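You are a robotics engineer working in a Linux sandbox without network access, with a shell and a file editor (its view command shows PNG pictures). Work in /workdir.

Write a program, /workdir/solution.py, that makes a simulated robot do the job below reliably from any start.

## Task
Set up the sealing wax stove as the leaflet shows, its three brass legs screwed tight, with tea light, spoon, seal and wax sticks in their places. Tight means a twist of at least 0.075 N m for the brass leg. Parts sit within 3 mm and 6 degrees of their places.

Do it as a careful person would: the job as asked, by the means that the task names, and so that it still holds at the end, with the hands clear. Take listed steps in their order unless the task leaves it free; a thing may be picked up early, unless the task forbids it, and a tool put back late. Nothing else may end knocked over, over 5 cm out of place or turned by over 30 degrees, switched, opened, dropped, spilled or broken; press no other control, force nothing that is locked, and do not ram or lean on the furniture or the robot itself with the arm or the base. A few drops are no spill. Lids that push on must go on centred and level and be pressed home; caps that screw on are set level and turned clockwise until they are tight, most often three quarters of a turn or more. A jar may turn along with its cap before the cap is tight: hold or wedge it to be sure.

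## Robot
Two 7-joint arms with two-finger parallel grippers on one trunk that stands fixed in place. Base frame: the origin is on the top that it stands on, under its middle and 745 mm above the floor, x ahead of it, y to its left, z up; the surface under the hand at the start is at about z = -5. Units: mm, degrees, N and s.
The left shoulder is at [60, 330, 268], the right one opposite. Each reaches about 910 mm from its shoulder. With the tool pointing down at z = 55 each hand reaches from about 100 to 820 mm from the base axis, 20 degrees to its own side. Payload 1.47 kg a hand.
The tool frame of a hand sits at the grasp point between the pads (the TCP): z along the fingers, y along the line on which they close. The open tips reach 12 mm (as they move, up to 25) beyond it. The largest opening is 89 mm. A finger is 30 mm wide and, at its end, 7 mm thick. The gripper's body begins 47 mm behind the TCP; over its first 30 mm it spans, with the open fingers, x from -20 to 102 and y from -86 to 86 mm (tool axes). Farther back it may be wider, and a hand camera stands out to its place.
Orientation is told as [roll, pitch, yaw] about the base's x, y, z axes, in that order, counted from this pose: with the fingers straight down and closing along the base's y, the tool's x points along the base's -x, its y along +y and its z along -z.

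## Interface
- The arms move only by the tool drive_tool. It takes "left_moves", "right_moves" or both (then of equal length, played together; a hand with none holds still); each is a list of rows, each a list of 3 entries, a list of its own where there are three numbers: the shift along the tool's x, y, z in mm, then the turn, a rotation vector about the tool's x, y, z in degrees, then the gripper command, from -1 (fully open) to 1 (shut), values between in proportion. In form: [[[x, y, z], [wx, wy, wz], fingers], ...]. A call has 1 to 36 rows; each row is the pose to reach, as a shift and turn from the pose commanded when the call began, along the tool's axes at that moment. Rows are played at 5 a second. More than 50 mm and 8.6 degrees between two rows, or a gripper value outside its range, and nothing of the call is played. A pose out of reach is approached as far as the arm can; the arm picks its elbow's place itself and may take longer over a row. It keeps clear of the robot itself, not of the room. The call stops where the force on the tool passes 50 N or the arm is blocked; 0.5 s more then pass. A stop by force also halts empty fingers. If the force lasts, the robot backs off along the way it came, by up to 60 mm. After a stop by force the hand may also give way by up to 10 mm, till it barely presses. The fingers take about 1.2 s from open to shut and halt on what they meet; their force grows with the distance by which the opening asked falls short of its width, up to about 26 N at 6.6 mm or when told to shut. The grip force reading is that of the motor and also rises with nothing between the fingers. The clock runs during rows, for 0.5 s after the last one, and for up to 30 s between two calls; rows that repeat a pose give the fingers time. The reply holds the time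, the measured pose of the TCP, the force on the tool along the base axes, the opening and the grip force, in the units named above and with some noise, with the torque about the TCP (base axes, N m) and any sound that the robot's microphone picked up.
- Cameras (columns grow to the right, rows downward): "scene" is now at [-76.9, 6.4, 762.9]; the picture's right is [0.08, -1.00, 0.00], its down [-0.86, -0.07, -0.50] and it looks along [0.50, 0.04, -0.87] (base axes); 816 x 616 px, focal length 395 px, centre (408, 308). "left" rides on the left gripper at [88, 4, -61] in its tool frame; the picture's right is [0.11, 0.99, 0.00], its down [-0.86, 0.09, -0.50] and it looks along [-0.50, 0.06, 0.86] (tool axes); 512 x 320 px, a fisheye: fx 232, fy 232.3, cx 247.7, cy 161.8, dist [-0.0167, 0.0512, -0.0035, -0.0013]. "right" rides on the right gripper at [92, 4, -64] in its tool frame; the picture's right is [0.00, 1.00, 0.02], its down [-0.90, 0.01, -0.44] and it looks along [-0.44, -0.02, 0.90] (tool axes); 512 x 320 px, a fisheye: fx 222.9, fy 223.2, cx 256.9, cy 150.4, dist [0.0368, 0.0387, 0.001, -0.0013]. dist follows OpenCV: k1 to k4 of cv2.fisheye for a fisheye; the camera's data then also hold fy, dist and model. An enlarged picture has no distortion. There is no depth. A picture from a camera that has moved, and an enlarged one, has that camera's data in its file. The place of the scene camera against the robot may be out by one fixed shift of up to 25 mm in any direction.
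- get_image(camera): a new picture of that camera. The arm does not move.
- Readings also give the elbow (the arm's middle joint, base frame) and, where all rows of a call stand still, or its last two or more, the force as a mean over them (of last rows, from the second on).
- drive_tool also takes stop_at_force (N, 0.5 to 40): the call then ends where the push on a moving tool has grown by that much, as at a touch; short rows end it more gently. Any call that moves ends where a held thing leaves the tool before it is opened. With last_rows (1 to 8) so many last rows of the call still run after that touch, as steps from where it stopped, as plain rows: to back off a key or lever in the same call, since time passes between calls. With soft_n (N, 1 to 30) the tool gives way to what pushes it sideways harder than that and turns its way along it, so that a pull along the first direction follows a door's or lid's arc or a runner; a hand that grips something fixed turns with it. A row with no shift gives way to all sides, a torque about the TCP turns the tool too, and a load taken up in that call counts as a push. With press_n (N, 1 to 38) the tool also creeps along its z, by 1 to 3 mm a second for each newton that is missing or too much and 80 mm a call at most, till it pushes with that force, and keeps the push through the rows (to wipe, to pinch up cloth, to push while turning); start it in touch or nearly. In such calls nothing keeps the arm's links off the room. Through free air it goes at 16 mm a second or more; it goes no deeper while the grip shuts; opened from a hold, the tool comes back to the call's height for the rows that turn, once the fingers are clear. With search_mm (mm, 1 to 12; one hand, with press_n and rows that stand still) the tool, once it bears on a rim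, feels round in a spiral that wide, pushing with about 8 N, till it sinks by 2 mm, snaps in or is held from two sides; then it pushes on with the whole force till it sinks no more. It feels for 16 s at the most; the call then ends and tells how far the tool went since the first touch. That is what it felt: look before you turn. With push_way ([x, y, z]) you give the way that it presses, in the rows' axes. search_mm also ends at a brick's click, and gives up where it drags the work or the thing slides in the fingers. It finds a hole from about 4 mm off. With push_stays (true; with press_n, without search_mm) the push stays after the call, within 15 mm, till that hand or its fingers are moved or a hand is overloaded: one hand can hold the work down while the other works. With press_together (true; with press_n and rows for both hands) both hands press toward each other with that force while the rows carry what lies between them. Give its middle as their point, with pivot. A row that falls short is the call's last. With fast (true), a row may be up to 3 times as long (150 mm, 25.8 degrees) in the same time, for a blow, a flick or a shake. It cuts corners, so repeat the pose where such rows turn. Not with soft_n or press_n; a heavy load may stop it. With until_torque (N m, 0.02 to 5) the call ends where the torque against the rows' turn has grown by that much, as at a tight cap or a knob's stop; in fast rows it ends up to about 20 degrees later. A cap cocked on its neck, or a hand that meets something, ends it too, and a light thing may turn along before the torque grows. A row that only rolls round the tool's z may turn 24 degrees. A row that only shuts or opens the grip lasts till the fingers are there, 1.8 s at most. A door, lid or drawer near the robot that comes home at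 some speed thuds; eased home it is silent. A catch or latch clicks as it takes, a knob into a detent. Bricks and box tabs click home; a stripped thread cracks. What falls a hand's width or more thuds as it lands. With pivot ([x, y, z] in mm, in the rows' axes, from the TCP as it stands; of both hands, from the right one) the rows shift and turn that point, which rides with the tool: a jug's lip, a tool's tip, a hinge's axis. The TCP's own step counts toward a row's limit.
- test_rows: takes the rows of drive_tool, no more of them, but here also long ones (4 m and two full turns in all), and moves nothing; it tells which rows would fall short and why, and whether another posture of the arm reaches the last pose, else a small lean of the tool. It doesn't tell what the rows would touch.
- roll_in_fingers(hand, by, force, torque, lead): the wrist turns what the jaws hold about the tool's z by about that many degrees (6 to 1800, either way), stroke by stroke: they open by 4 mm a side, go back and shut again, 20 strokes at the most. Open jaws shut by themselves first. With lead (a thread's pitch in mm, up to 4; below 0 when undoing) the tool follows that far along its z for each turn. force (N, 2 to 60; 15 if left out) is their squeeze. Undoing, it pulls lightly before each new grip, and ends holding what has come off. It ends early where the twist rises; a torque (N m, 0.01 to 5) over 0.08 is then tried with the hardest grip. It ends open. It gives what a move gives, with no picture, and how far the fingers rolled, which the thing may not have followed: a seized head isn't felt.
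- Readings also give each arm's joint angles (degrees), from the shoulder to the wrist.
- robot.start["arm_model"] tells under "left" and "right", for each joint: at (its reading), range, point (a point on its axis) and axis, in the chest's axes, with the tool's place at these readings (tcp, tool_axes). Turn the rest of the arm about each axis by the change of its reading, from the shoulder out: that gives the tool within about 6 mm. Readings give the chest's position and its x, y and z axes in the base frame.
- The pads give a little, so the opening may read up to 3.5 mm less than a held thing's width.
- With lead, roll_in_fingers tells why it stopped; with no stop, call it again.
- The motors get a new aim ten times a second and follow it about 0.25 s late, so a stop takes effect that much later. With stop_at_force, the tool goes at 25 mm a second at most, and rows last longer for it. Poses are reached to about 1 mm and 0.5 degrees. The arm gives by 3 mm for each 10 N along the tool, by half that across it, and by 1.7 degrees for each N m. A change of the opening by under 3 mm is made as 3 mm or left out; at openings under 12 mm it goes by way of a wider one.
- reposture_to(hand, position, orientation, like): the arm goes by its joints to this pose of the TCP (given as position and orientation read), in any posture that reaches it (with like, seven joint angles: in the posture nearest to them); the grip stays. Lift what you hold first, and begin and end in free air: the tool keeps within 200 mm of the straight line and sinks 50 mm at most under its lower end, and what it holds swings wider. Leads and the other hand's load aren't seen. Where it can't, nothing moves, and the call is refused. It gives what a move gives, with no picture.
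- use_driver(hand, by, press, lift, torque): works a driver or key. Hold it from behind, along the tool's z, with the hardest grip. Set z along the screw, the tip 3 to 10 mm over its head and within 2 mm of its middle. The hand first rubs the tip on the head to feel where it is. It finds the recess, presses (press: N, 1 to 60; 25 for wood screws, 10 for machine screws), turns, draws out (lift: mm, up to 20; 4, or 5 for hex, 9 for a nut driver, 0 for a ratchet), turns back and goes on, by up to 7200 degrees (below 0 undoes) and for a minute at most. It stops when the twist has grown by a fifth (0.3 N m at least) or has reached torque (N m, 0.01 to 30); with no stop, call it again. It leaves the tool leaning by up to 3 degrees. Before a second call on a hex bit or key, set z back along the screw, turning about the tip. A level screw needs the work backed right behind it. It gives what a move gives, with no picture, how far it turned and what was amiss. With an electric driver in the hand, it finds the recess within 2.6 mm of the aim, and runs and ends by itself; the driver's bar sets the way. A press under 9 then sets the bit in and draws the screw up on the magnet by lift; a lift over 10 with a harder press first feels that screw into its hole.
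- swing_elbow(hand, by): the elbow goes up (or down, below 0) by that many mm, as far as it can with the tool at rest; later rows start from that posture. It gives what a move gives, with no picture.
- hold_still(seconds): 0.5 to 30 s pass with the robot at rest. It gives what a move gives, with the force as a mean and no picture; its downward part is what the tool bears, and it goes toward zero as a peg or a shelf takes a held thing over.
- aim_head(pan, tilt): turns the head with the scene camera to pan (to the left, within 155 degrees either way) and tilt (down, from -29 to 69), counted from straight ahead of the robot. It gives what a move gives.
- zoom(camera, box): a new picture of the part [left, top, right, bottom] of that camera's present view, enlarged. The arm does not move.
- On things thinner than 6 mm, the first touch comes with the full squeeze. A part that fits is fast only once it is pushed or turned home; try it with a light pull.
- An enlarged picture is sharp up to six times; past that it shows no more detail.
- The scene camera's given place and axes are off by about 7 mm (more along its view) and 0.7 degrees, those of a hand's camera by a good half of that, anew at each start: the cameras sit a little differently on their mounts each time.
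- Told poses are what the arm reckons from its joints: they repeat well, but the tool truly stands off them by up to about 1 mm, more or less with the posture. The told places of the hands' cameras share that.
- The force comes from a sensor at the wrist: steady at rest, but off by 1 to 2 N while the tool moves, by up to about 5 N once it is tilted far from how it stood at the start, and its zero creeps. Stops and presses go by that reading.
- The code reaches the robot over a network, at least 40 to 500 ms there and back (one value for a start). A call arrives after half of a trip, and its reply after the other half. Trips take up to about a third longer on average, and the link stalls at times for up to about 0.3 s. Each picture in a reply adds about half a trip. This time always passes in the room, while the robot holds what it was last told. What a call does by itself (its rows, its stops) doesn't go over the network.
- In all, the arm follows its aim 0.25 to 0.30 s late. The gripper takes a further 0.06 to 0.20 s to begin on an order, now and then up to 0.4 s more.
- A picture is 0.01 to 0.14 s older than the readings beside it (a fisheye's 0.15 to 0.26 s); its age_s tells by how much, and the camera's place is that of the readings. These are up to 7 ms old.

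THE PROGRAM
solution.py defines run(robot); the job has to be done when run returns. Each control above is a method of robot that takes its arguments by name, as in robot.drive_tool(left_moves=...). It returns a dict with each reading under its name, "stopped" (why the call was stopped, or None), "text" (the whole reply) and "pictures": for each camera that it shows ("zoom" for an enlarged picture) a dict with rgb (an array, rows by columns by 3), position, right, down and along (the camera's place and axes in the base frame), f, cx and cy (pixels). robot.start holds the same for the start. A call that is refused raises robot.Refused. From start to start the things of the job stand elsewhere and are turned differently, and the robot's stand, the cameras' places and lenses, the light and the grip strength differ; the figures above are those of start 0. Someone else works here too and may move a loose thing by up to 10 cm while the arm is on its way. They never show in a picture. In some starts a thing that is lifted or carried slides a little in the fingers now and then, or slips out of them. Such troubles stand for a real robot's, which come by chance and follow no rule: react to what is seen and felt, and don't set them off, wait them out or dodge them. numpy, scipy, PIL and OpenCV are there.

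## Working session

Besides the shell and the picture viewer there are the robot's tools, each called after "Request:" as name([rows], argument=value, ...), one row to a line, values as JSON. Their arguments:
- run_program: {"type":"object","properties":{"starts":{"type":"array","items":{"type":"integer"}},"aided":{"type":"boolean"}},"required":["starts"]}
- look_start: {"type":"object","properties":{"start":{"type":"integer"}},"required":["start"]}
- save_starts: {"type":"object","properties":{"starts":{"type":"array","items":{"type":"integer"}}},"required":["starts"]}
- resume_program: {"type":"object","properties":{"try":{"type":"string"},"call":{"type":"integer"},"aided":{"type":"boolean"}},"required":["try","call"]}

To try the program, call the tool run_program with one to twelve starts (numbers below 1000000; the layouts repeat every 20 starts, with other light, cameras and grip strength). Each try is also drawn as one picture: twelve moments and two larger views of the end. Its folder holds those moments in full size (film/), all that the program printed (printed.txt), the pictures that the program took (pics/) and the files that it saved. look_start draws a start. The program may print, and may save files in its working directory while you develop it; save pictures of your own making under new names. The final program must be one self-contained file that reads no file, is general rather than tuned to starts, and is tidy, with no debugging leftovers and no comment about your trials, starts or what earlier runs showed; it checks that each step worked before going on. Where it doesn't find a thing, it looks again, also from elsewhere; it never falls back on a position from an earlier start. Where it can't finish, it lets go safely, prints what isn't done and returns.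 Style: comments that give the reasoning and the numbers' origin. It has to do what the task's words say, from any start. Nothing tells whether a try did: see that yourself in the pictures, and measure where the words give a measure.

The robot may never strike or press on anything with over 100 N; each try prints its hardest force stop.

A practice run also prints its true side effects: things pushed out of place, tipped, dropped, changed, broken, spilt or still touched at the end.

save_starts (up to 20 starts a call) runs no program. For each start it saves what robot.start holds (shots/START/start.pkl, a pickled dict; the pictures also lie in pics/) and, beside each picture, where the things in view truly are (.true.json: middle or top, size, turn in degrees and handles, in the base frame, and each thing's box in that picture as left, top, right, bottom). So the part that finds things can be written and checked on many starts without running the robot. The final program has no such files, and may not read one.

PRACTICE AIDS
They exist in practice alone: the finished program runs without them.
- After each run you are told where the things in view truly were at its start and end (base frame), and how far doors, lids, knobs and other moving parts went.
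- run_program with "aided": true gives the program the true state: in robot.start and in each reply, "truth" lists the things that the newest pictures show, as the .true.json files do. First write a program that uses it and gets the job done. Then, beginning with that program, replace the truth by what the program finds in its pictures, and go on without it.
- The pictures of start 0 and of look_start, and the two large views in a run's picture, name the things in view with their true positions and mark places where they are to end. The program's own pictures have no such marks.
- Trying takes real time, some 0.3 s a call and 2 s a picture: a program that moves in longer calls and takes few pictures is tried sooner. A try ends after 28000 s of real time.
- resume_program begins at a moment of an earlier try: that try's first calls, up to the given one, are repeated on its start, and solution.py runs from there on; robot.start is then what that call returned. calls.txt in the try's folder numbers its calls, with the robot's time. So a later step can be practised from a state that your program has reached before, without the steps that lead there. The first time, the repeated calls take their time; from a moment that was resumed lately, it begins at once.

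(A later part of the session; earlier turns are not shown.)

```bash
cd /workdir && cat src/parts.py
```

```text
def lathe(*profile, at=(0, 0, 0), axes=np.eye(3)):
    """Points of a convex turned shape, from (radius, height) pairs."""
    return np.concatenate([rot(Z, np.arange(0, 360, 6)) @ [r, 0, z] for r, z in profile]) @ axes.T + at


def block(x, y, bottom, top, corner, at=(0, 0, 0)):
    """Points of a box with half sides x and y and rounded upright edges."""
    arcs = lathe((corner, bottom), (corner, top))
    return arcs + np.sign(arcs) * [x - corner, y - corner, 0] + at


ALONG_X = rot(Y, 90)  # lays a shape's z axis along x
LYING = rot(Y, -90)  # lays a thing down with its x axis up


class Thing:
    """A part of the kit in its own frame: the origin is the middle of its underside, z points up when it is seated.

    All sizes were measured in hand camera pictures of the largest kit; a kit's parts all share one scale.
    """
    pieces, marks, holes = [], [], []  # (material, points) of its convex pieces, and of figures on its surface
    unseen = np.zeros((0, 3))  # more points of its shape, which give no reliable edge
    bulk = []  # (low corner, high corner, round) of the solids that hold it
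    balls = None  # spheres that hold it
    heart = (0, 0, 0)  # a point in the first piece, whose colour gives the thing away
    heart_share = 0.4  # how much of the picture round the heart has that colour at least
    sure = 0.5  # the rating of its edges that chance does not reach
    rests = [(np.eye(3), 0)]  # (axes, height of the origin) for each way in which it can lie
    period = 0  # the turn about z after which it looks the same; 0 if round
    most_slant, spins = 160, [0]  # how far its z may lean when it lies on others, and turns about z worth trying then
    width = 0  # between the fingers
    entry = 0  # how far above its seat it first meets the seat's rim or pins
    detail = 160  # edge points in a fit
    spills = False  # whether it has to be carried level
    swivel = 0  # how many degrees it may swing sideways between the pads

    def __init__(self, name, scale):
        self.name, self.scale = name, scale
        self.pieces, self.marks, self.holes = ([(material, points * scale) for material, points in figures]
                                               for figures in (self.pieces, self.marks, self.holes))
        self.points = np.concatenate([points for _, points in self.pieces] + [self.unseen * scale])
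        self.middle = (self.points.min(0) + self.points.max(0)) / 2
        self.radius = np.linalg.norm(self.points - self.middle, axis=1).max()
        self.heart, self.width, self.entry = np.multiply(self.heart, scale), self.width * scale, self.entry * scale
        self.pose = None  # where it was last seen
        self.seat = None  # where it belongs
        self.not_at = []  # where a close look showed that it is not
        self.misses = []  # the tool's poses in picks that failed
        self.lost_at = None  # where it was when it last went missing
        self.parked_at = None  # the roomy spot on which it was last set down
        self.setbacks = 0
        self.done = False

    @property
    def centre(self):
        return apply(self.pose, self.middle)

    @property
    def upright(self):
        return self.pose[2, 2] > 0.9

    @property
    def parked(self):
        return self.parked_at is not None and np.linalg.norm(self.centre - self.parked_at) < 10

    def spheres(self):
        return self.balls * self.scale

    def solids(self):
        return [Solid(self.pose, np.multiply(low, self.scale), np.multiply(high, self.scale), round_)
                for low, high, round_ in self.bulk]

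    def plausible(self, view, at):
        return True

    def off_the_mat(self):
        """How it looks in the fingers or in its seat."""
        return self

    def turns(self):
        """The turns about z that leave it alike."""
        return [pose(axes=axes) for axes in rot(Z, np.arange(0, 360, self.period or 15))]

    def clasp(self, point, axes, depth, aside=0.0, pitch=0.0, width=None):
        """(tool pose, width) with the point between the pads, depth mm behind their tips and aside of their middle."""
        width = width or self.width
        at = pose(np.multiply(point, self.scale), axes @ rot(Y, pitch))
        return at @ pose((-aside, 0, depth - tip_reach(width))), width

    def holds(self):
        """(cost, tool pose in its frame, width, fit for seating) for each way to hold it, short of its turns."""
        raise NotImplementedError

    def side_holds(self, heights, length):
        """Holds on a long thing that lies; a pitched hand need not come down quite level to stand it up."""
        for flip, pitch, height, depth in product((0, 180), (-60, -45, -28, -14, 0, 14, 28, 45, 60), heights, (0, 2)):
            # The pads' lowest corner ends 1.5 mm short of the thing's underside.
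            beyond = self.width / 2 - 1.5 - depth
            lean = np.radians(pitch)
            aside = np.clip(-16 * lean / 0.5, -16 + beyond, 16 - beyond)
            depth_in = (beyond - (16 - abs(aside)) * abs(np.sin(lean))) / np.cos(lean)
            cost = abs(height - heights[0]) + 8 * depth + 0.5 * abs(pitch)
            yield cost, *self.clasp((0, 0, height), LYING @ rot(Z, flip), depth_in, aside, pitch), False
        for flip, aside in product((90, 270), (0, -11.5, 11.5)):  # by its ends, where something is close along its side
            hold = self.clasp((0, 0, length / 2), LYING @ rot(Z, flip), 3.5, aside, width=length * self.scale)
            yield 60 + abs(aside), *hold, False


class Leg(Thing):
    pieces = [("brass", lathe((7.4, 0), (7.25, 44), (6.4, 45))), ("brass", lathe((2.85, 44), (2.85, 52), (1.6, 54)))]
    marks = [("any", lathe((7.25, 44)))]
    bulk = [((-7.5, -7.5, 0), (7.5, 7.5, 45), True), ((-3, -3, 45), (3, 3, 54), True)]
    balls = beads((0, 0, 6), (0, 0, 47), 8)
    heart, width, entry = (0, 0, 25), 15, 10
    rests = [(LYING, 7.5), (np.eye(3), 0)]

    def holds(self):
        yield 0, *self.clasp((0, 0, 20), DOWN, 0), True  # from above, as it has to be turned about the tool's z
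        yield from self.side_holds((28, 20, 36, 45), 54)


class TeaLight(Thing):
    pieces = [("white", lathe((19, 16)))]
    unseen = lathe((19, 0))  # the cup mirrors whatever it stands on
    bulk = [((-19, -19, 0), (19, 19, 17), True)]
    balls = as_spheres(rot(Z, range(0, 360, 45)) @ [11, 0, 8], 9)
    heart, width, entry, most_slant = (0, 0, 16), 38, 8, 70

    def plausible(self, view, at):
        """Its empty recess has the same outline, but is darker than the marble round it."""
        circles = apply(at, lathe((11, 16), (27, 16)) * self.scale)
        inner, outer = np.median(sample(view.colours, view.project(circles).reshape(2, -1, 2))[..., 2], 1)
        return inner > outer - 0.3

    def off_the_mat(self):
        return TeaLightWithCup(self.name, self.scale)

    def holds(self):
        for aside in (9, -9):  # off centre, so that the fingers pass between the legs
            yield 5 * (aside < 0), *self.clasp((0, 0, 10), DOWN, 0, aside), True
        for pitch in (0, -30, 30):
            yield 20, *self.clasp((0, 0, 8), DOWN, 2, -pitch / 3.5, pitch), False


class TeaLightWithCup(TeaLight):
    pieces = [("any", lathe((19, 0), (19, 16)))]
    marks = [("any", lathe((19, 16)))]


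LEG_PLACES = rot(Z, [180, 60, -60]) @ [35, 0, 0]


class Ring(Thing):
    pieces = [("dark wood", lathe((45, 1.2), (45, 9.3)))]
    holes = [("dark wood", lathe((3.8, 10), at=at)) for at in LEG_PLACES] * 2 + [("dark wood", lathe((17, 10)))]
    unseen = lathe((44, 0), (44, 10), (17, 0), (30, 0))
    bulk = [((-45, -45, 0), (45, 45, 10), True)]
    balls = as_spheres(rot(Z, range(0, 360, 15)) @ [39, 0, 5], 7)
    heart, heart_share, sure, period, width, entry, detail = (0, 0, 10), 0.2, 0.25, 120, 87, 9, 300
    most_slant = 70

    def holds(self):
        for yaw in range(15, 120, 30):  # the jaws measure it 3 mm narrower in these directions, just within their span
            yield 0, *self.clasp((0, 0, 1.5), DOWN @ rot(Z, yaw), 0), True


class Spoon(Thing):
    pieces = [("copper", np.r_[lathe((21, 11), (21, 13))]), ("copper", lathe((13, 0), (16, 11))),
              ("copper", lathe((1.7, 20), (1.7, 46), at=(0, 0, 17), axes=ALONG_X)),
              ("dark wood", lathe((4.6, 46), (5.5, 47), (5.5, 99), (4.6, 100), at=(0, 0, 17.4), axes=ALONG_X))]
    bulk = [((-21, -21, 0), (21, 21, 13), True), ((20, -2, 12), (46, 2, 19), False),
            ((46, -5.7, 11.7), (100, 5.7, 23), False)]
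    balls = np.r_[as_spheres(rot(Z, range(0, 360, 45)) @ [14, 0, 8], 8), beads((25, 0, 17), (95, 0, 17), 6)]
    heart, heart_share, sure, period, width, entry = (0, 0, 12), 0.25, 0.42, 360, 11, 11
    most_slant, spins = 42, range(0, 360, 8)
    spills = True  # wax beads lie in its bowl
    rests = [(rot(Y, 8), 1.8), (rot(Y, -2), 0)]  # on its handle's end, or with the handle on a block

    def holds(self):
        for flip, x, pitch, depth in product((0, 180), (61, 56, 75, 88), (0, -8, 8, -25, 25), (4, 2.5)):
            cost = abs(x - 61) + abs(pitch) + 10 * (4 - depth)
            yield cost, *self.clasp((x, 0, 17.4), DOWN @ rot(Z, flip), depth, -pitch / 2.5, pitch), x < 70
        for yaw in (0, 30, -30, 180, 150, 210):  # by the flange, where something lies close along the handle
            yield 50, *self.clasp((0, 0, 12), DOWN @ rot(Z, yaw), 5, width=42 * self.scale), False


class Seal(Thing):
    pieces = [("brass", lathe((12.5, 0.8), (12.5, 9), (6, 12))), ("brass", lathe((6, 11), (6, 22))),
              ("light wood", lathe((8.1, 21.5), (6.5, 33))),
              ("light wood", lathe((6.5, 33), (10.1, 50), (12.2, 61), (12, 64), (10.2, 73), (8.2, 77), (4, 78.4)))]
    unseen = lathe((12, 0))
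    bulk = [((-12.5, -12.5, 0), (12.5, 12.5, 78), True)]
    balls = beads((0, 0, 10), (0, 0, 66), 13.5)
    heart, heart_share, sure, width, entry = (0, 0, 6), 0.15, 0.42, 24, 7
    swivel = 8  # it is held by its round knob
    rests = [(np.eye(3), 0), (LYING, 12.4)]

    def holds(self):
        for pitch, depth, aside in product((0, -25, 25, 50), (13, 6), (0, -9, 9)):
            yield 0.5 * abs(pitch) + 13 - depth + abs(aside), *self.clasp((0, 0, 62), DOWN, depth, aside, pitch), True
        yield from self.side_holds((61, 54, 5), 78)


class Stick(Thing):
    bulk = [((-5.5, -5.5, 0), (5.5, 5.5, 80), False)]
    balls = beads((0, 0, 6), (0, 0, 74), 8)
    heart, sure, period, width, entry = (0, 0, 50), 0.42, 90, 11, 15
    rests = [(np.eye(3), 0), (LYING, 5.5)]

    def __init__(self, colour, scale):
        self.pieces = [(f"{colour} wax", np.r_[block(5.45, 5.45, 0.9, 79, 1), block(4.6, 4.6, 0, 79.8, 1)])]
        super().__init__(f"{colour} wax stick", scale)

    def holds(self):
        for pitch, depth, aside in product((0, -25, 25, 50), (22, 14, 8), (0, -10, 10)):
            cost = 0.5 * abs(pitch) + 22 - depth + abs(aside)
            yield cost, *self.clasp((0, 0, 80 - depth / 2), DOWN, depth / 2, aside, pitch), True
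        yield from self.side_holds((52, 40, 64), 80)


STOVE_PLACE, SEAL_PLACE, STICK_PLACES = np.array([-48, 0, 0]), (78, -28, 0), [(56, 36, 0), (90, 36, 0)]


class Base(Thing):
    """The marble base, counted from the middle of its top; brass rims mark its recesses."""
    pieces = [("white", block(105, 55, -22, 0, 9))]
    marks = [("brass", lathe((22.25, 0), at=STOVE_PLACE)), ("brass", lathe((15.55, 0), at=SEAL_PLACE))]
    marks += [("brass", block(8.4, 8.4, 0, 0, 1.5, at)) for at in STICK_PLACES]
    marks += [("brass", lathe((2.8, 0), (2.8, 7.5), (1.7, 9.5), at=STOVE_PLACE + at)) for at in LEG_PLACES]
    bulk = [((-105, -55, -22), (105, 55, 0), False), ((35.7, -4.3, 0), (44.3, 4.3, 51), True),
            ((36, -10.3, 51), (44, 10.3, 63.5), False)]
    heart, period, detail = (0, 0, 0), 360, 500


class Board(Thing):
    """The green board with its holders and pegs. Its frame is that of the base, as that stands on it at first."""
    pieces = [("mat", block(330, 160, -22, -22, 1, (0, 20, 0)))]
    bulk = [((-330, -140, -40), (330, 180, -22), False),
            ((155, 55, -22), (205, 105, -8), False), ((265, 65, -22), (275, 95, -8), False)]
    bulk += [((225, y, -22), (305, y + 8.5, -8), False) for y in (-75, -53.5)]
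    bulk += [((a, -75, -22), (b, -45, -8), False) for a, b in ((225, 236.5), (249.5, 280.5), (293.5, 305))]
    bulk += [((x - 2.5, -72.5, -22), (x + 2.5, -67.5, -13), True) for x in (-280, -220, -160)]
    bulk += [((-2000, -2000, -200), (2000, 2000, -34), False)]  # the bench top under it


def alike(thing, a, b):
    """The pose that looks like a and lies nearest to b."""
    spin = a[:3, :3].T @ b[:3, :3]
    angle = np.degrees(np.arctan2(spin[1, 0] - spin[0, 1], spin[0, 0] + spin[1, 1]))
    return a @ pose(axes=rot(Z, np.round(angle / thing.period) * thing.period if thing.period else angle))


def apart(thing, a, b):
    """(mm, degrees) between two poses of a thing."""
    a = alike(thing, a, b)
    return np.linalg.norm(apply(a - b, thing.middle)), np.linalg.norm(rotvec(a[:3, :3].T @ b[:3, :3]))


def levels(points, floors, grow=0.0):
    """The height of the highest floor at each point, with the floors' edges moved out by grow."""
    height = np.full(len(points), -99.0)
    for floor in floors:
        over = floor.distance(np.c_[points[:, :2], np.full(len(points), floor.frame[2, 3])]) < grow
        height = np.maximum(height, np.where(over, floor.top, -99))
    return height


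def leans(thing, place, floor, floors):
    """Frames at a place on a floor: a level one and, beside a step, one for a thing that is propped up on the step."""
    around = rot(Z, np.arange(0, 360, 15)) @ X
    rises = np.maximum(levels(place + (thing.radius + 10) * around, floors) - floor.top, 0)
    slope = rises.max() / (1.7 * thing.radius)  # the step's edge meets it a little short of its end
    if np.linalg.norm(rises @ around) < 1:
        return [pose(place)]
    return [pose(place), pose(place + slope * thing.radius * Z, rot(np.cross(rises @ around, Z), np.degrees(slope)))]


def heart_map(thing, view, scale):
    """For each pixel, how much of the picture round it has the colour of the thing's heart."""
    span = min(np.ptp(thing.pieces[0][1][:, 0]), 60)
    return cv2.blur(likeness(view.colours, MATERIALS[thing.pieces[0][0]]), (int(0.8 * span * scale) + 1,) * 2)


def in_cells(places):
    """The places in groups small enough for a thing's outline to look the same all over each."""
    cells = (places // 50) @ [1, 100, 10000]
    return [places[cells == cell] for cell in np.unique(cells)]


def has_room(thing, at, solids):
    return gaps(carried(shifted(at, 8 * Z), thing.spheres()) * [1, 1, 1, 0], solids).min() > -3


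def search(thing, view, floors, solids, count=3):
    """The likeliest poses of a thing that rests on one of the floors, as (rating, pose), the best first.

    Wherever the colour of its heart shows, its outline is tried in every way that it can lie; the best are fitted.
    """
    solids = [solid for solid in solids if solid not in floors]
    scale = view.scale(view.on_level(np.array(view.rgb.shape[1::-1]) / 2, floors[0].top))
    step = max(int(2.5 * scale), 1)
    seeds = np.argwhere(heart_map(thing, view, scale)[::step, ::step] > thing.heart_share)[:, ::-1] * step
    tried = []
    for (axes, height), floor in product(thing.rests, floors):
        rest = pose(Z * height * thing.scale, axes)
        heart = apply(rest, thing.heart)
        places = view.on_level(seeds, floor.top + heart[2])
        places = places[(levels(places, floors, -6) <= floor.top) & (levels(places, floors, 6) >= floor.top)]
        period = thing.period if axes[2, 2] > 0.5 else 360
        turns = rot(Z, np.arange(0, period or 1, 6 if period == 360 and thing.radius > 42 else 10))
        for group in in_cells(places):
            middle, group = group.mean(0), group[view.sees(group, solids)]
            for lean, turn in product(leans(thing, middle, floor, floors) if len(group) else [], turns):
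                at = lean @ pose(axes=turn) @ shifted(rest, -heart)
                ratings = rate(thing, view, at, group - middle, 2.2)
                tried += [(ratings[i], shifted(at, group[i] - middle)) for i in np.argsort(-ratings)[:2]]
    fitted = []
    for _, at in distinct(thing, tried, 3 * count + 3, 20):
        for doubt, spread in ((0, (10, 10, 0.1, 0.3, 0.3, 15)), (0.06, (10, 10, 1, 6, 6, 15))):  # flat, or leaning
            at = fit(thing, [view], at, spread, solids, (5, 3, 2, 1))
            if has_room(thing, at, solids) and thing.plausible(view, at):
                fitted.append((rating_of(thing, [view], at, solids, 1.0) - doubt, at))
    return distinct(thing, fitted, 2 * count, 20)


def attitudes(thing):
    """Axes for every slant and turn at which a thing may come to rest on others, some 10 degrees apart."""
    step = 14 if thing.period > 90 else 10
    for slant in range(0, thing.most_slant + 1, step):
        for bearing in np.linspace(0, 360, int(360 / step * np.sin(np.radians(slant))) + 1, endpoint=False):
            yield from rot(Z, bearing) @ rot(Y, slant) @ rot(Z, thing.spins)


def search_perched(thing, views, places, solids):
    """Like search, for a thing that has fallen onto others, with its heart at one of the places.

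    Several views are needed here, as no floor tells its height.
    """
    shares = []
    for view in views:
        pixels = view.project(places)
        column, row = (pixels * view.inside(pixels)[:, None]).astype(int).T
        shares.append(heart_map(thing, view, view.scale(places.mean(0)))[row, column] * (row > 0))
    share = np.minimum(np.median(shares, 0), np.mean(shares, 0)) * (gaps(as_spheres(places), solids) > 2)
    thing, tried = thing.off_the_mat(), []
    for group, axes in product(in_cells(places[share > max(thing.heart_share, share.max() / 2)]), attitudes(thing)):
        at, shifts, ratings = pose(group.mean(0) - axes @ thing.heart, axes), group - group.mean(0), 0
        for view in views:  # each view narrows the choice for the next
            ratings = ratings + rate(thing, view, at, shifts, 2.5)
            best = np.argsort(-ratings)[:len(shifts) // 4 + 10]
            shifts, ratings = shifts[best], ratings[best]
        tried.append((ratings[0], shifted(at, shifts[0])))
    tried = [(rating, at) for rating, at in sorted(tried, key=first)[-1000:] if has_room(thing, at, solids)]
    fitted = [best_fit(thing, views, [at], (6, 6, 6, 10, 10, 15), solids) for _, at in distinct(thing, tried, 10, 20)]
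    return distinct(thing, [(rating, at) for rating, at in fitted if has_room(thing, at, solids)], 3, 20)


def distinct(thing, rated, count, degrees):
    """The best few of the (rating, pose) that differ from each other."""
    kept = []
    for rating, at in sorted(rated, key=first, reverse=True)[:400]:
        if len(kept) < count and not any(np.less(apart(thing, at, b), (10, degrees)).all() for _, b in kept):
            kept.append((rating, at))
    return kept


def rating_of(thing, views, at, solids, slack=0.8):
    return np.mean([rate(thing, view, at, [0, 0, 0], slack, solids)[0] for view in views])


def best_fit(thing, views, starts, spread, solids, axes=np.eye(3)):
    """(rating, pose) of the best fit from several starts, also tried turned about the thing's own axis."""
    def fitted(at):
        at = fit(thing, views, at, spread, solids, (4, 3, 2, 1.2, 0.8), axes)
        return rating_of(thing, views, at, solids), at

    best = max(map(fitted, starts), key=first)
    if thing.period in (90, 120) and spread[5] > 5:
        turned = [best[1] @ pose(axes=axes) for axes in rot(Z, np.arange(6, thing.period - 5, 3))]
        turned.sort(key=lambda at: -rating_of(thing, views, at, solids, 1.2))
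        best = max([best, fitted(turned[0]), fitted(turned[2])], key=first)
    return best


def triangulate(thing, views, at, floors, solids):
    """(rating, pose) from several views, given a pose that fits the first but for its height and lean."""
    middle = apply(at, thing.middle)
    shifts = np.outer(np.arange(-16, 24, 1.5), unit(views[0].eye - middle))
    tried = []
    for lean in product((0, -9, 9), (0, -9, 9), [0]):
        leaning = pose(middle, from_rotvec(lean)) @ shifted(at, -middle)
        ratings = sum(rate(thing, view, leaning, shifts, 1.5) for view in views)
        tried.append((ratings.max(), shifted(leaning, shifts[ratings.argmax()])))
    starts = [at] + [start for _, start in sorted(tried, key=first)[-3:]]
    rating, at = best_fit(thing, views, starts, (8, 8, 8, 8, 8, 15), solids)
    # The floor's height is known better than two views tell it.
    points = apply(at, thing.points)
    above = (points[:, 2] - levels(points, floors)).min()
    if abs(above) < 2.5:
        at = fit(thing, views, shifted(at, -above * Z), (3, 3, 0.01, 0.3, 0.3, 3), solids, (1.5, 1))
    return rating, at
```

```bash
cd /workdir && cat src/arm.py exp/hooks.py exp/drop.py
```

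```text
WIDE = 88.7
# The gripper's command against the opening that it gives.
OPENINGS, COMMANDS = [0, 7.9, 12.8, 22.0, 44.8, 66.8, WIDE], [1, 0.8, 0.7, 0.5, 0, -0.5, -1]


class Arm:
    """One arm: what it was last told, how much room it has, and moves that keep it clear of everything known."""

    def __init__(self, bench, hand):
        self.bench, self.hand = bench, hand
        self.chain = Chain(bench.robot.start, hand)
        self.aim = self.measured()
        self.asked = WIDE  # the opening last asked for
        self.held, self.grip = None, None  # the thing in the fingers and its pose in the tool frame
        self.camera = Camera(hand, bench.robot.start["pictures"][hand])
        self.bracket = inv(self.aim) @ camera_pose(self.camera.lens)  # the camera's told pose in the tool frame

    def read(self, name):
        return np.array(self.bench.readings[f"{self.hand}_{name}"], float)

    def measured(self):
        return pose(self.read("position"), axes_of(self.read("orientation")))

    @property
    def q(self):
        return self.read("joint angles")

    @property
    def opening(self):
        return float(self.read("grip_width"))

    @property
    def other(self):
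        return next(arm for arm in self.bench.arms if arm is not self)

    def spare_roll(self):
        """How many degrees the wrist can still roll clockwise, seen along the fingers."""
        return self.chain.high[6] - 8 - self.q[6] * np.sign(self.chain.axis[6] @ self.chain.tool[:3, 2])

    def shape(self):
        """The hand and its load as spheres in the tool frame."""
        load = [carried(self.grip, self.held.spheres())] if self.held else []
        return np.concatenate([hand_spheres(self.opening)] + load)

    def spheres(self, laden=True):
        shape = self.shape() if laden else hand_spheres(self.opening)
        return np.r_[arm_spheres(self.chain, self.q), carried(self.measured(), shape)]

    def spheres_aside(self):
        """Where the arm is while the other one works: at rest, unless it holds something."""
        if self.held:
            return self.spheres()
        return np.r_[arm_spheres(self.chain, REST), carried(self.chain.forward(REST), hand_spheres(WIDE))]

    def own_room(self, q, shape, other):
        """In postures q, the room from wrist and hand to the own shoulder, and from this arm to the other."""
        links = np.concatenate([arm_spheres(self.chain, q), carried(self.chain.forward(q), shape[shape[:, 3] > 6])], 1)
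        ends = np.cumsum([len(spheres) for spheres in LINK_SPHERES.values()])
        return np.minimum(sphere_gap(links[:, ends[3]:], links[:, :ends[1]]), sphere_gap(links[:, ends[0]:], other))

    def link_room(self, q, shape, solids, other):
        """The room that the links have to spare in postures q."""
        return np.minimum(gaps(arm_spheres(self.chain, q, 1), solids).min(1) - LINK_MARGIN,
                          self.own_room(q, shape, other) - OWN_MARGIN + self.bench.whim / 3)

    def follow(self, now, poses, shape, solids, other):
        """(least room, largest jump, end) from each of the postures now, as drive_tool takes it through the poses.

        drive_tool moves the joints as little as it can.
        """
        room, jump = self.link_room(now, shape, solids, other), np.zeros(len(now))
        for target in poses:
            options = self.chain.postures(target, 3.0, 5.0)
            if not len(options):
                return room - np.inf, jump, now
            before, now = now, nearest(now, options)
            jump = np.maximum(jump, np.linalg.norm(now - before, axis=1))
            room = np.minimum(room, self.link_room(now, shape, solids, other))
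        return room, jump, now

    def posture_for(self, way, shape, solids):
        """(cost, q): the best posture at a way's first pose from which the arm can run through the others, or None."""
        start = self.chain.postures(way[0], 10.0, 8.0)
        start = start[(np.abs(start[:, [1, 2, 4, 5]]) < [65, 100, 130, 130]).all(1)]  # no contortions
        if not self.bench.whim:  # a shoulder or wrist turned backward needs long ways round: only in later attempts
            start = start[(start[:, 0] > -80) & (start[:, 5] > 8)]
        if not len(start):
            return None
        room, jump, end = self.follow(start, way[1:], shape, solids, self.other.spheres_aside())
        # Elbow up, wrist untwisted and away from its straight (singular) state, and room to spare.
        cost = (np.abs(start[:, 2]) + 0.4 * np.abs(start[:, 4]) + 3 * np.clip(20 - end[:, 5], 0, 25)
                + 3 * np.maximum(0, 50 - end[:, 3]) + np.maximum(0, np.abs(start[:, 0] - 40) - 70)
                + 4 * np.maximum(0, 15 - room) + jump)
        cost[(room < 0) | (jump > 60)] = np.inf
        return (cost.min(), start[cost.argmin()]) if np.isfinite(cost.min()) else None

    def travel(self, goal, way):
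        """Go through free air to the first pose of a way, in the posture goal or another that serves the way."""
        for _ in range(5):
            route = Route(self, goal)
            if route.take(way[0]):
                strayed = np.abs(arm_spheres(self.chain, self.q, 2) - arm_spheres(self.chain, goal, 2)).max()
                room = self.follow(self.q[None], way[1:], route.shape, route.solids, route.other)[0]
                if strayed < LINK_MARGIN / 2 or room[0] > -LINK_MARGIN / 2:
                    return
            note("replan", self.q, goal)  # DEV
        raise Trouble(f"the {self.hand} arm does not keep to its way")

    def rest(self):
        """Make way for the other arm and for the scene camera."""
        goal = np.r_[REST[:6], np.clip(self.q[6], -150, 150)]
        if not self.held and np.abs(self.q - goal)[:6].max() > 8:
            self.travel(goal, [self.chain.forward(goal)])

    def move(self, name, target, **arguments):
        """One call that moves the arm to a target, or with None to wherever the call ends."""
        reply = self.bench.call(name, **arguments)
        cut_short = target is None or reply["stopped"] or "out of reach" in reply["text"]
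        self.aim = self.measured() if cut_short else target
        if self.held and self.opening < self.asked + 3:
            self.slipped()
        return reply

    def slipped(self):
        """The fingers have closed further than the held part lets them: it has fallen, or hangs by a thin end."""
        thing, tool = self.held, self.measured()
        self.bench.call("hold_still", seconds=2)
        if self.opening > 3 and self.read("gripper_force") > 10:
            slide = apply(self.grip, thing.points)[:, 2].min() - tip_reach(self.opening) + 7  # a leg's pin is 9 mm long
            self.grip, self.asked = shifted(self.grip, -slide * Z), 0
        else:
            self.held, thing.lost_at = None, apply(tool @ self.grip, thing.middle)
        raise Slip(f"the {thing.name} slipped")

    def wait(self, seconds):
        self.move("hold_still", self.aim, seconds=seconds)

    def drive(self, target=None, opening=None, step=15.0, turn=6.0, settle=1, **options):
        """Move straight to the target, by at most step mm and turn degrees a row, and stay for settle rows."""
        target = self.aim if target is None else target
        self.asked = self.asked if opening is None else opening
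        change = inv(self.aim) @ target
        shift, spin = change[:3, 3], rotvec(change[:3, :3])
        n = int(np.clip(np.ceil(max(np.linalg.norm(shift) / step, np.linalg.norm(spin) / turn)), 1, 36 - settle))
        parts = np.minimum(np.arange(1, n + settle + 1) / n, 1)
        return self.play([self.aim @ pose(shift * k, from_rotvec(spin * k)) for k in parts], **options)

    def approach(self, above, near):
        """From above down to near, or back again if something is in the way."""
        if self.touch(near, 8) or np.linalg.norm((self.measured() - near)[:3, 3]) > 3:
            self.drive(above)
            raise Trouble(f"the {self.hand} hand's way down is blocked")

    def withdraw(self, near, above):
        """Slowly out from between things, then on up, even if the load slips on the way."""
        try:
            self.drive(near, step=5)
        finally:
            self.drive(above)

    def settle_at(self, target):
        """Move to a target in free air. After a press the robot's own aim is not known; it shows in what is left."""
        for _ in range(2):
            if self.touch(target, 4):
                raise Trouble(f"the {self.hand} hand met something")
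            left = inv(target) @ self.measured()
            if np.linalg.norm(left[:3, 3]) < 1.2 and np.linalg.norm(rotvec(left[:3, :3])) < 0.8:
                break
            self.aim = self.measured()

    def touch(self, target, step=1.5):
        """Move gently toward the target; gives whether something stopped the hand on the way.

        The force reading wavers by a newton or two on the move, so a stop counts only if it comes twice in one place.
        """
        for _ in range(6):
            before = self.measured()
            if not self.drive(target, step=step, stop_at_force=5)["stopped"]:
                return False
            if np.linalg.norm((self.measured() - before)[:3, 3]) < 0.5:
                break
            step = min(step, 2)
        return True

    def play(self, poses, **options):
        """One drive_tool call with a row for each pose."""
        changes = inv(self.aim) @ np.array(poses)
        command = float(np.interp(self.asked, OPENINGS, COMMANDS))
        rows = [[t[:3, 3].tolist(), rotvec(t[:3, :3]).tolist(), command] for t in changes]
        return self.move("drive_tool", None if "press_n" in options else poses[-1],
                         **{f"{self.hand}_moves": rows}, **options)


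import pickle,time,traceback
np.set_printoptions(precision=2,suppress=True,linewidth=220)
LOG=open('log.txt','w'); SHOTS=[]; KEEP=[]; STATE=dict(n=0,limit=1700,truth={},t0=time.process_time())
def note(*a): print('#%d'%STATE['n'],*['%.2f'%v if isinstance(v,float) else v for v in a],file=LOG,flush=True)
def trace(b,name,kw,r):
    STATE['n']+=1
    if STATE['n']>STATE['limit']: raise RuntimeError('call limit')
    if r.get('truth') and name=='zoom': STATE['truth']=r['truth']+[t for t in STATE['truth'] if t['name'] not in {u['name'] for u in r['truth']}]
    h=kw.get('hand') or ('left' if 'left_moves' in kw else 'right' if 'right_moves' in kw else None)
    extra=[l.split('; the commanded')[0].replace('the force on the tool changed by as much as was asked','touch')[:110] for l in r['text'].split('\n') if not l.startswith(('left_','right_','chest','head pan','time_s','stops so far')) and 'joints allow' not in l]
    if h and 'time_s' in r:
        print('   ',STATE['n'],name[:5],h[0],r['time_s'],r[h+'_position'],r[h+'_orientation'],'F',r[h+'_force'],r[h+'_torque'],'w',r[h+'_grip_width'],r[h+'_gripper_force'],'q7',r[h+'_joint angles'][6],'dq %.0f'%np.abs(np.array(r[h+'_joint angles'])-kw['like']).max() if 'like' in kw else '',extra or '','S' if r['stopped'] else '',file=LOG,flush=True)
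    elif name=='hold_still' and any('ound' in l or 'heard' in l for l in extra): print('   ',STATE['n'],extra,file=LOG,flush=True)
def judge(b,tag,t,views,at,rating):
    c=apply(at,Z*8*t.scale if isinstance(t,TeaLight) else t.middle)
    T=[u for u in STATE['truth'] if t.name.split()[0] in u['name'] and t.name.split()[-1] in u['name']]
    e=min(T,key=lambda u:np.linalg.norm(c-u['centre'])) if T else None
    note(f'[{len(SHOTS)}]',tag,t.name,float(rating),c.round(1),'tilt %.1f'%np.degrees(np.arccos(np.clip(at[2,2],-1,1))),*(('err',(c-e['centre']).round(1),'tt',e['tilt']) if e else ()))
    if tag=='held' and e:
        a=next(a for a in b.arms if a.held); m=Z*8*t.scale if isinstance(t,TeaLight) else t.middle
        note('true slide',(apply(inv(a.measured()),e['centre'])-apply(a.nominal,m)).round(1),'tilt',e['tilt'],'nominal %.1f'%np.degrees(np.arccos(np.clip((a.measured()@a.nominal)[2,2],-1,1))))
    row=[]; solids=b.solids(t)
    for v in views:
        p,_,_=outline(t.off_the_mat() if tag in('held','seated') else t,v,at,110); p=apply(at,p); ok=v.sees(p,solids); px=v.project(p); w=300
        m=(px.min(0)+px.max(0))/2; k=w/2/(np.ptp(px,axis=0).max()*.8)
        im=cv2.warpAffine((255*(v.rgb[:,:,::-1]/255)**.7).astype('u1'),np.array([[k,0,w/2-k*m[0]],[0,k,w/2-k*m[1]]]),(w,w),flags=cv2.INTER_CUBIC)
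        for q,o in zip((px-m)*k+w/2,ok): cv2.circle(im,(int(round(q[0])),int(round(q[1]))),1,(255,255,0) if o else (255,0,255),-1)
        cv2.putText(im,f'{len(SHOTS)} {tag} {rating:.2f}',(3,14),0,.5,(0,255,255)); row.append(cv2.imencode('.jpg',im)[1])
    SHOTS.append((tag+' '+t.name,row))
    KEEP.append(dict(tag=tag,i=b.things.index(t),at=at,poses=[u.pose for u in b.things],done=[u.done for u in b.things],base=b.base.pose,s=t.scale,truth=e,grips=[a.grip for a in b.arms],readings={k:v for k,v in b.readings.items() if k.startswith(('left_','right_'))},
        views=[dict(png=cv2.imencode('.jpg',v.rgb,[1,98,cv2.IMWRITE_JPEG_SAMPLING_FACTOR,cv2.IMWRITE_JPEG_SAMPLING_FACTOR_444])[1],told=v.told,f=v.f,centre=v.centre,arms=v.arms.astype('f4'),cam=(v.camera.name,v.camera.mount,v.camera.white)) for v in views if tag!='found']))
def finish(b):
    note('END',[t.done for t in b.things],'cpu',time.process_time()-STATE['t0'])
    pickle.dump(SHOTS,open('shots.pkl','wb')); pickle.dump(KEEP,open('keep.pkl','wb'))

_approach=Arm.approach
def approach(arm, above, near):
    t=arm.held; rng=STATE.setdefault('rng',np.random.default_rng(int(arm.camera.lens['rgb'].sum())))
    P={Leg:.2,TeaLight:.6,Ring:.6,Spoon:.6,Seal:.5,Stick:.35}
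    if t and np.linalg.norm((near@arm.grip-t.seat)[:2,3])<3 and not getattr(t,'dropped',0):
        t.dropped=1
        if rng.random()<P[type(t)]:
            off=rng.normal(0,14,2); note('DROP',t.name,off); arm.drive(shifted(above,[*off,0]))
            w=arm.opening; arm.held=None; arm.drive(opening=min(w+6,WIDE)); arm.wait(1); arm.held=t; arm.drive(opening=max(w-11,0))
    _approach(arm, above, near)
Arm.approach=approach
_advance=advance
def advance(b,t):
    try: _advance(b,t)
    except Trouble as e:
        if t.setbacks>(0 if 'nowhere' in str(e) or 'clearly' in str(e) else 3):
            note('SKIP',t.name)
            for _ in range(1):
                V=[]
                for _ in range(3): V.append(b.look(b.hover(t.seat[None,:3,3],V),t.seat[:3,3],110))
                judge(b,'skip',t,V,t.seat,0.)
            t.done=True; t.skipped=True
        raise
_still=still_seated
def still_seated(b,t): return getattr(t,'skipped',0) or _still(b,t)
def print(*a,_p=print,**k):
    if 'file' in k: _p(*a,**k)
```

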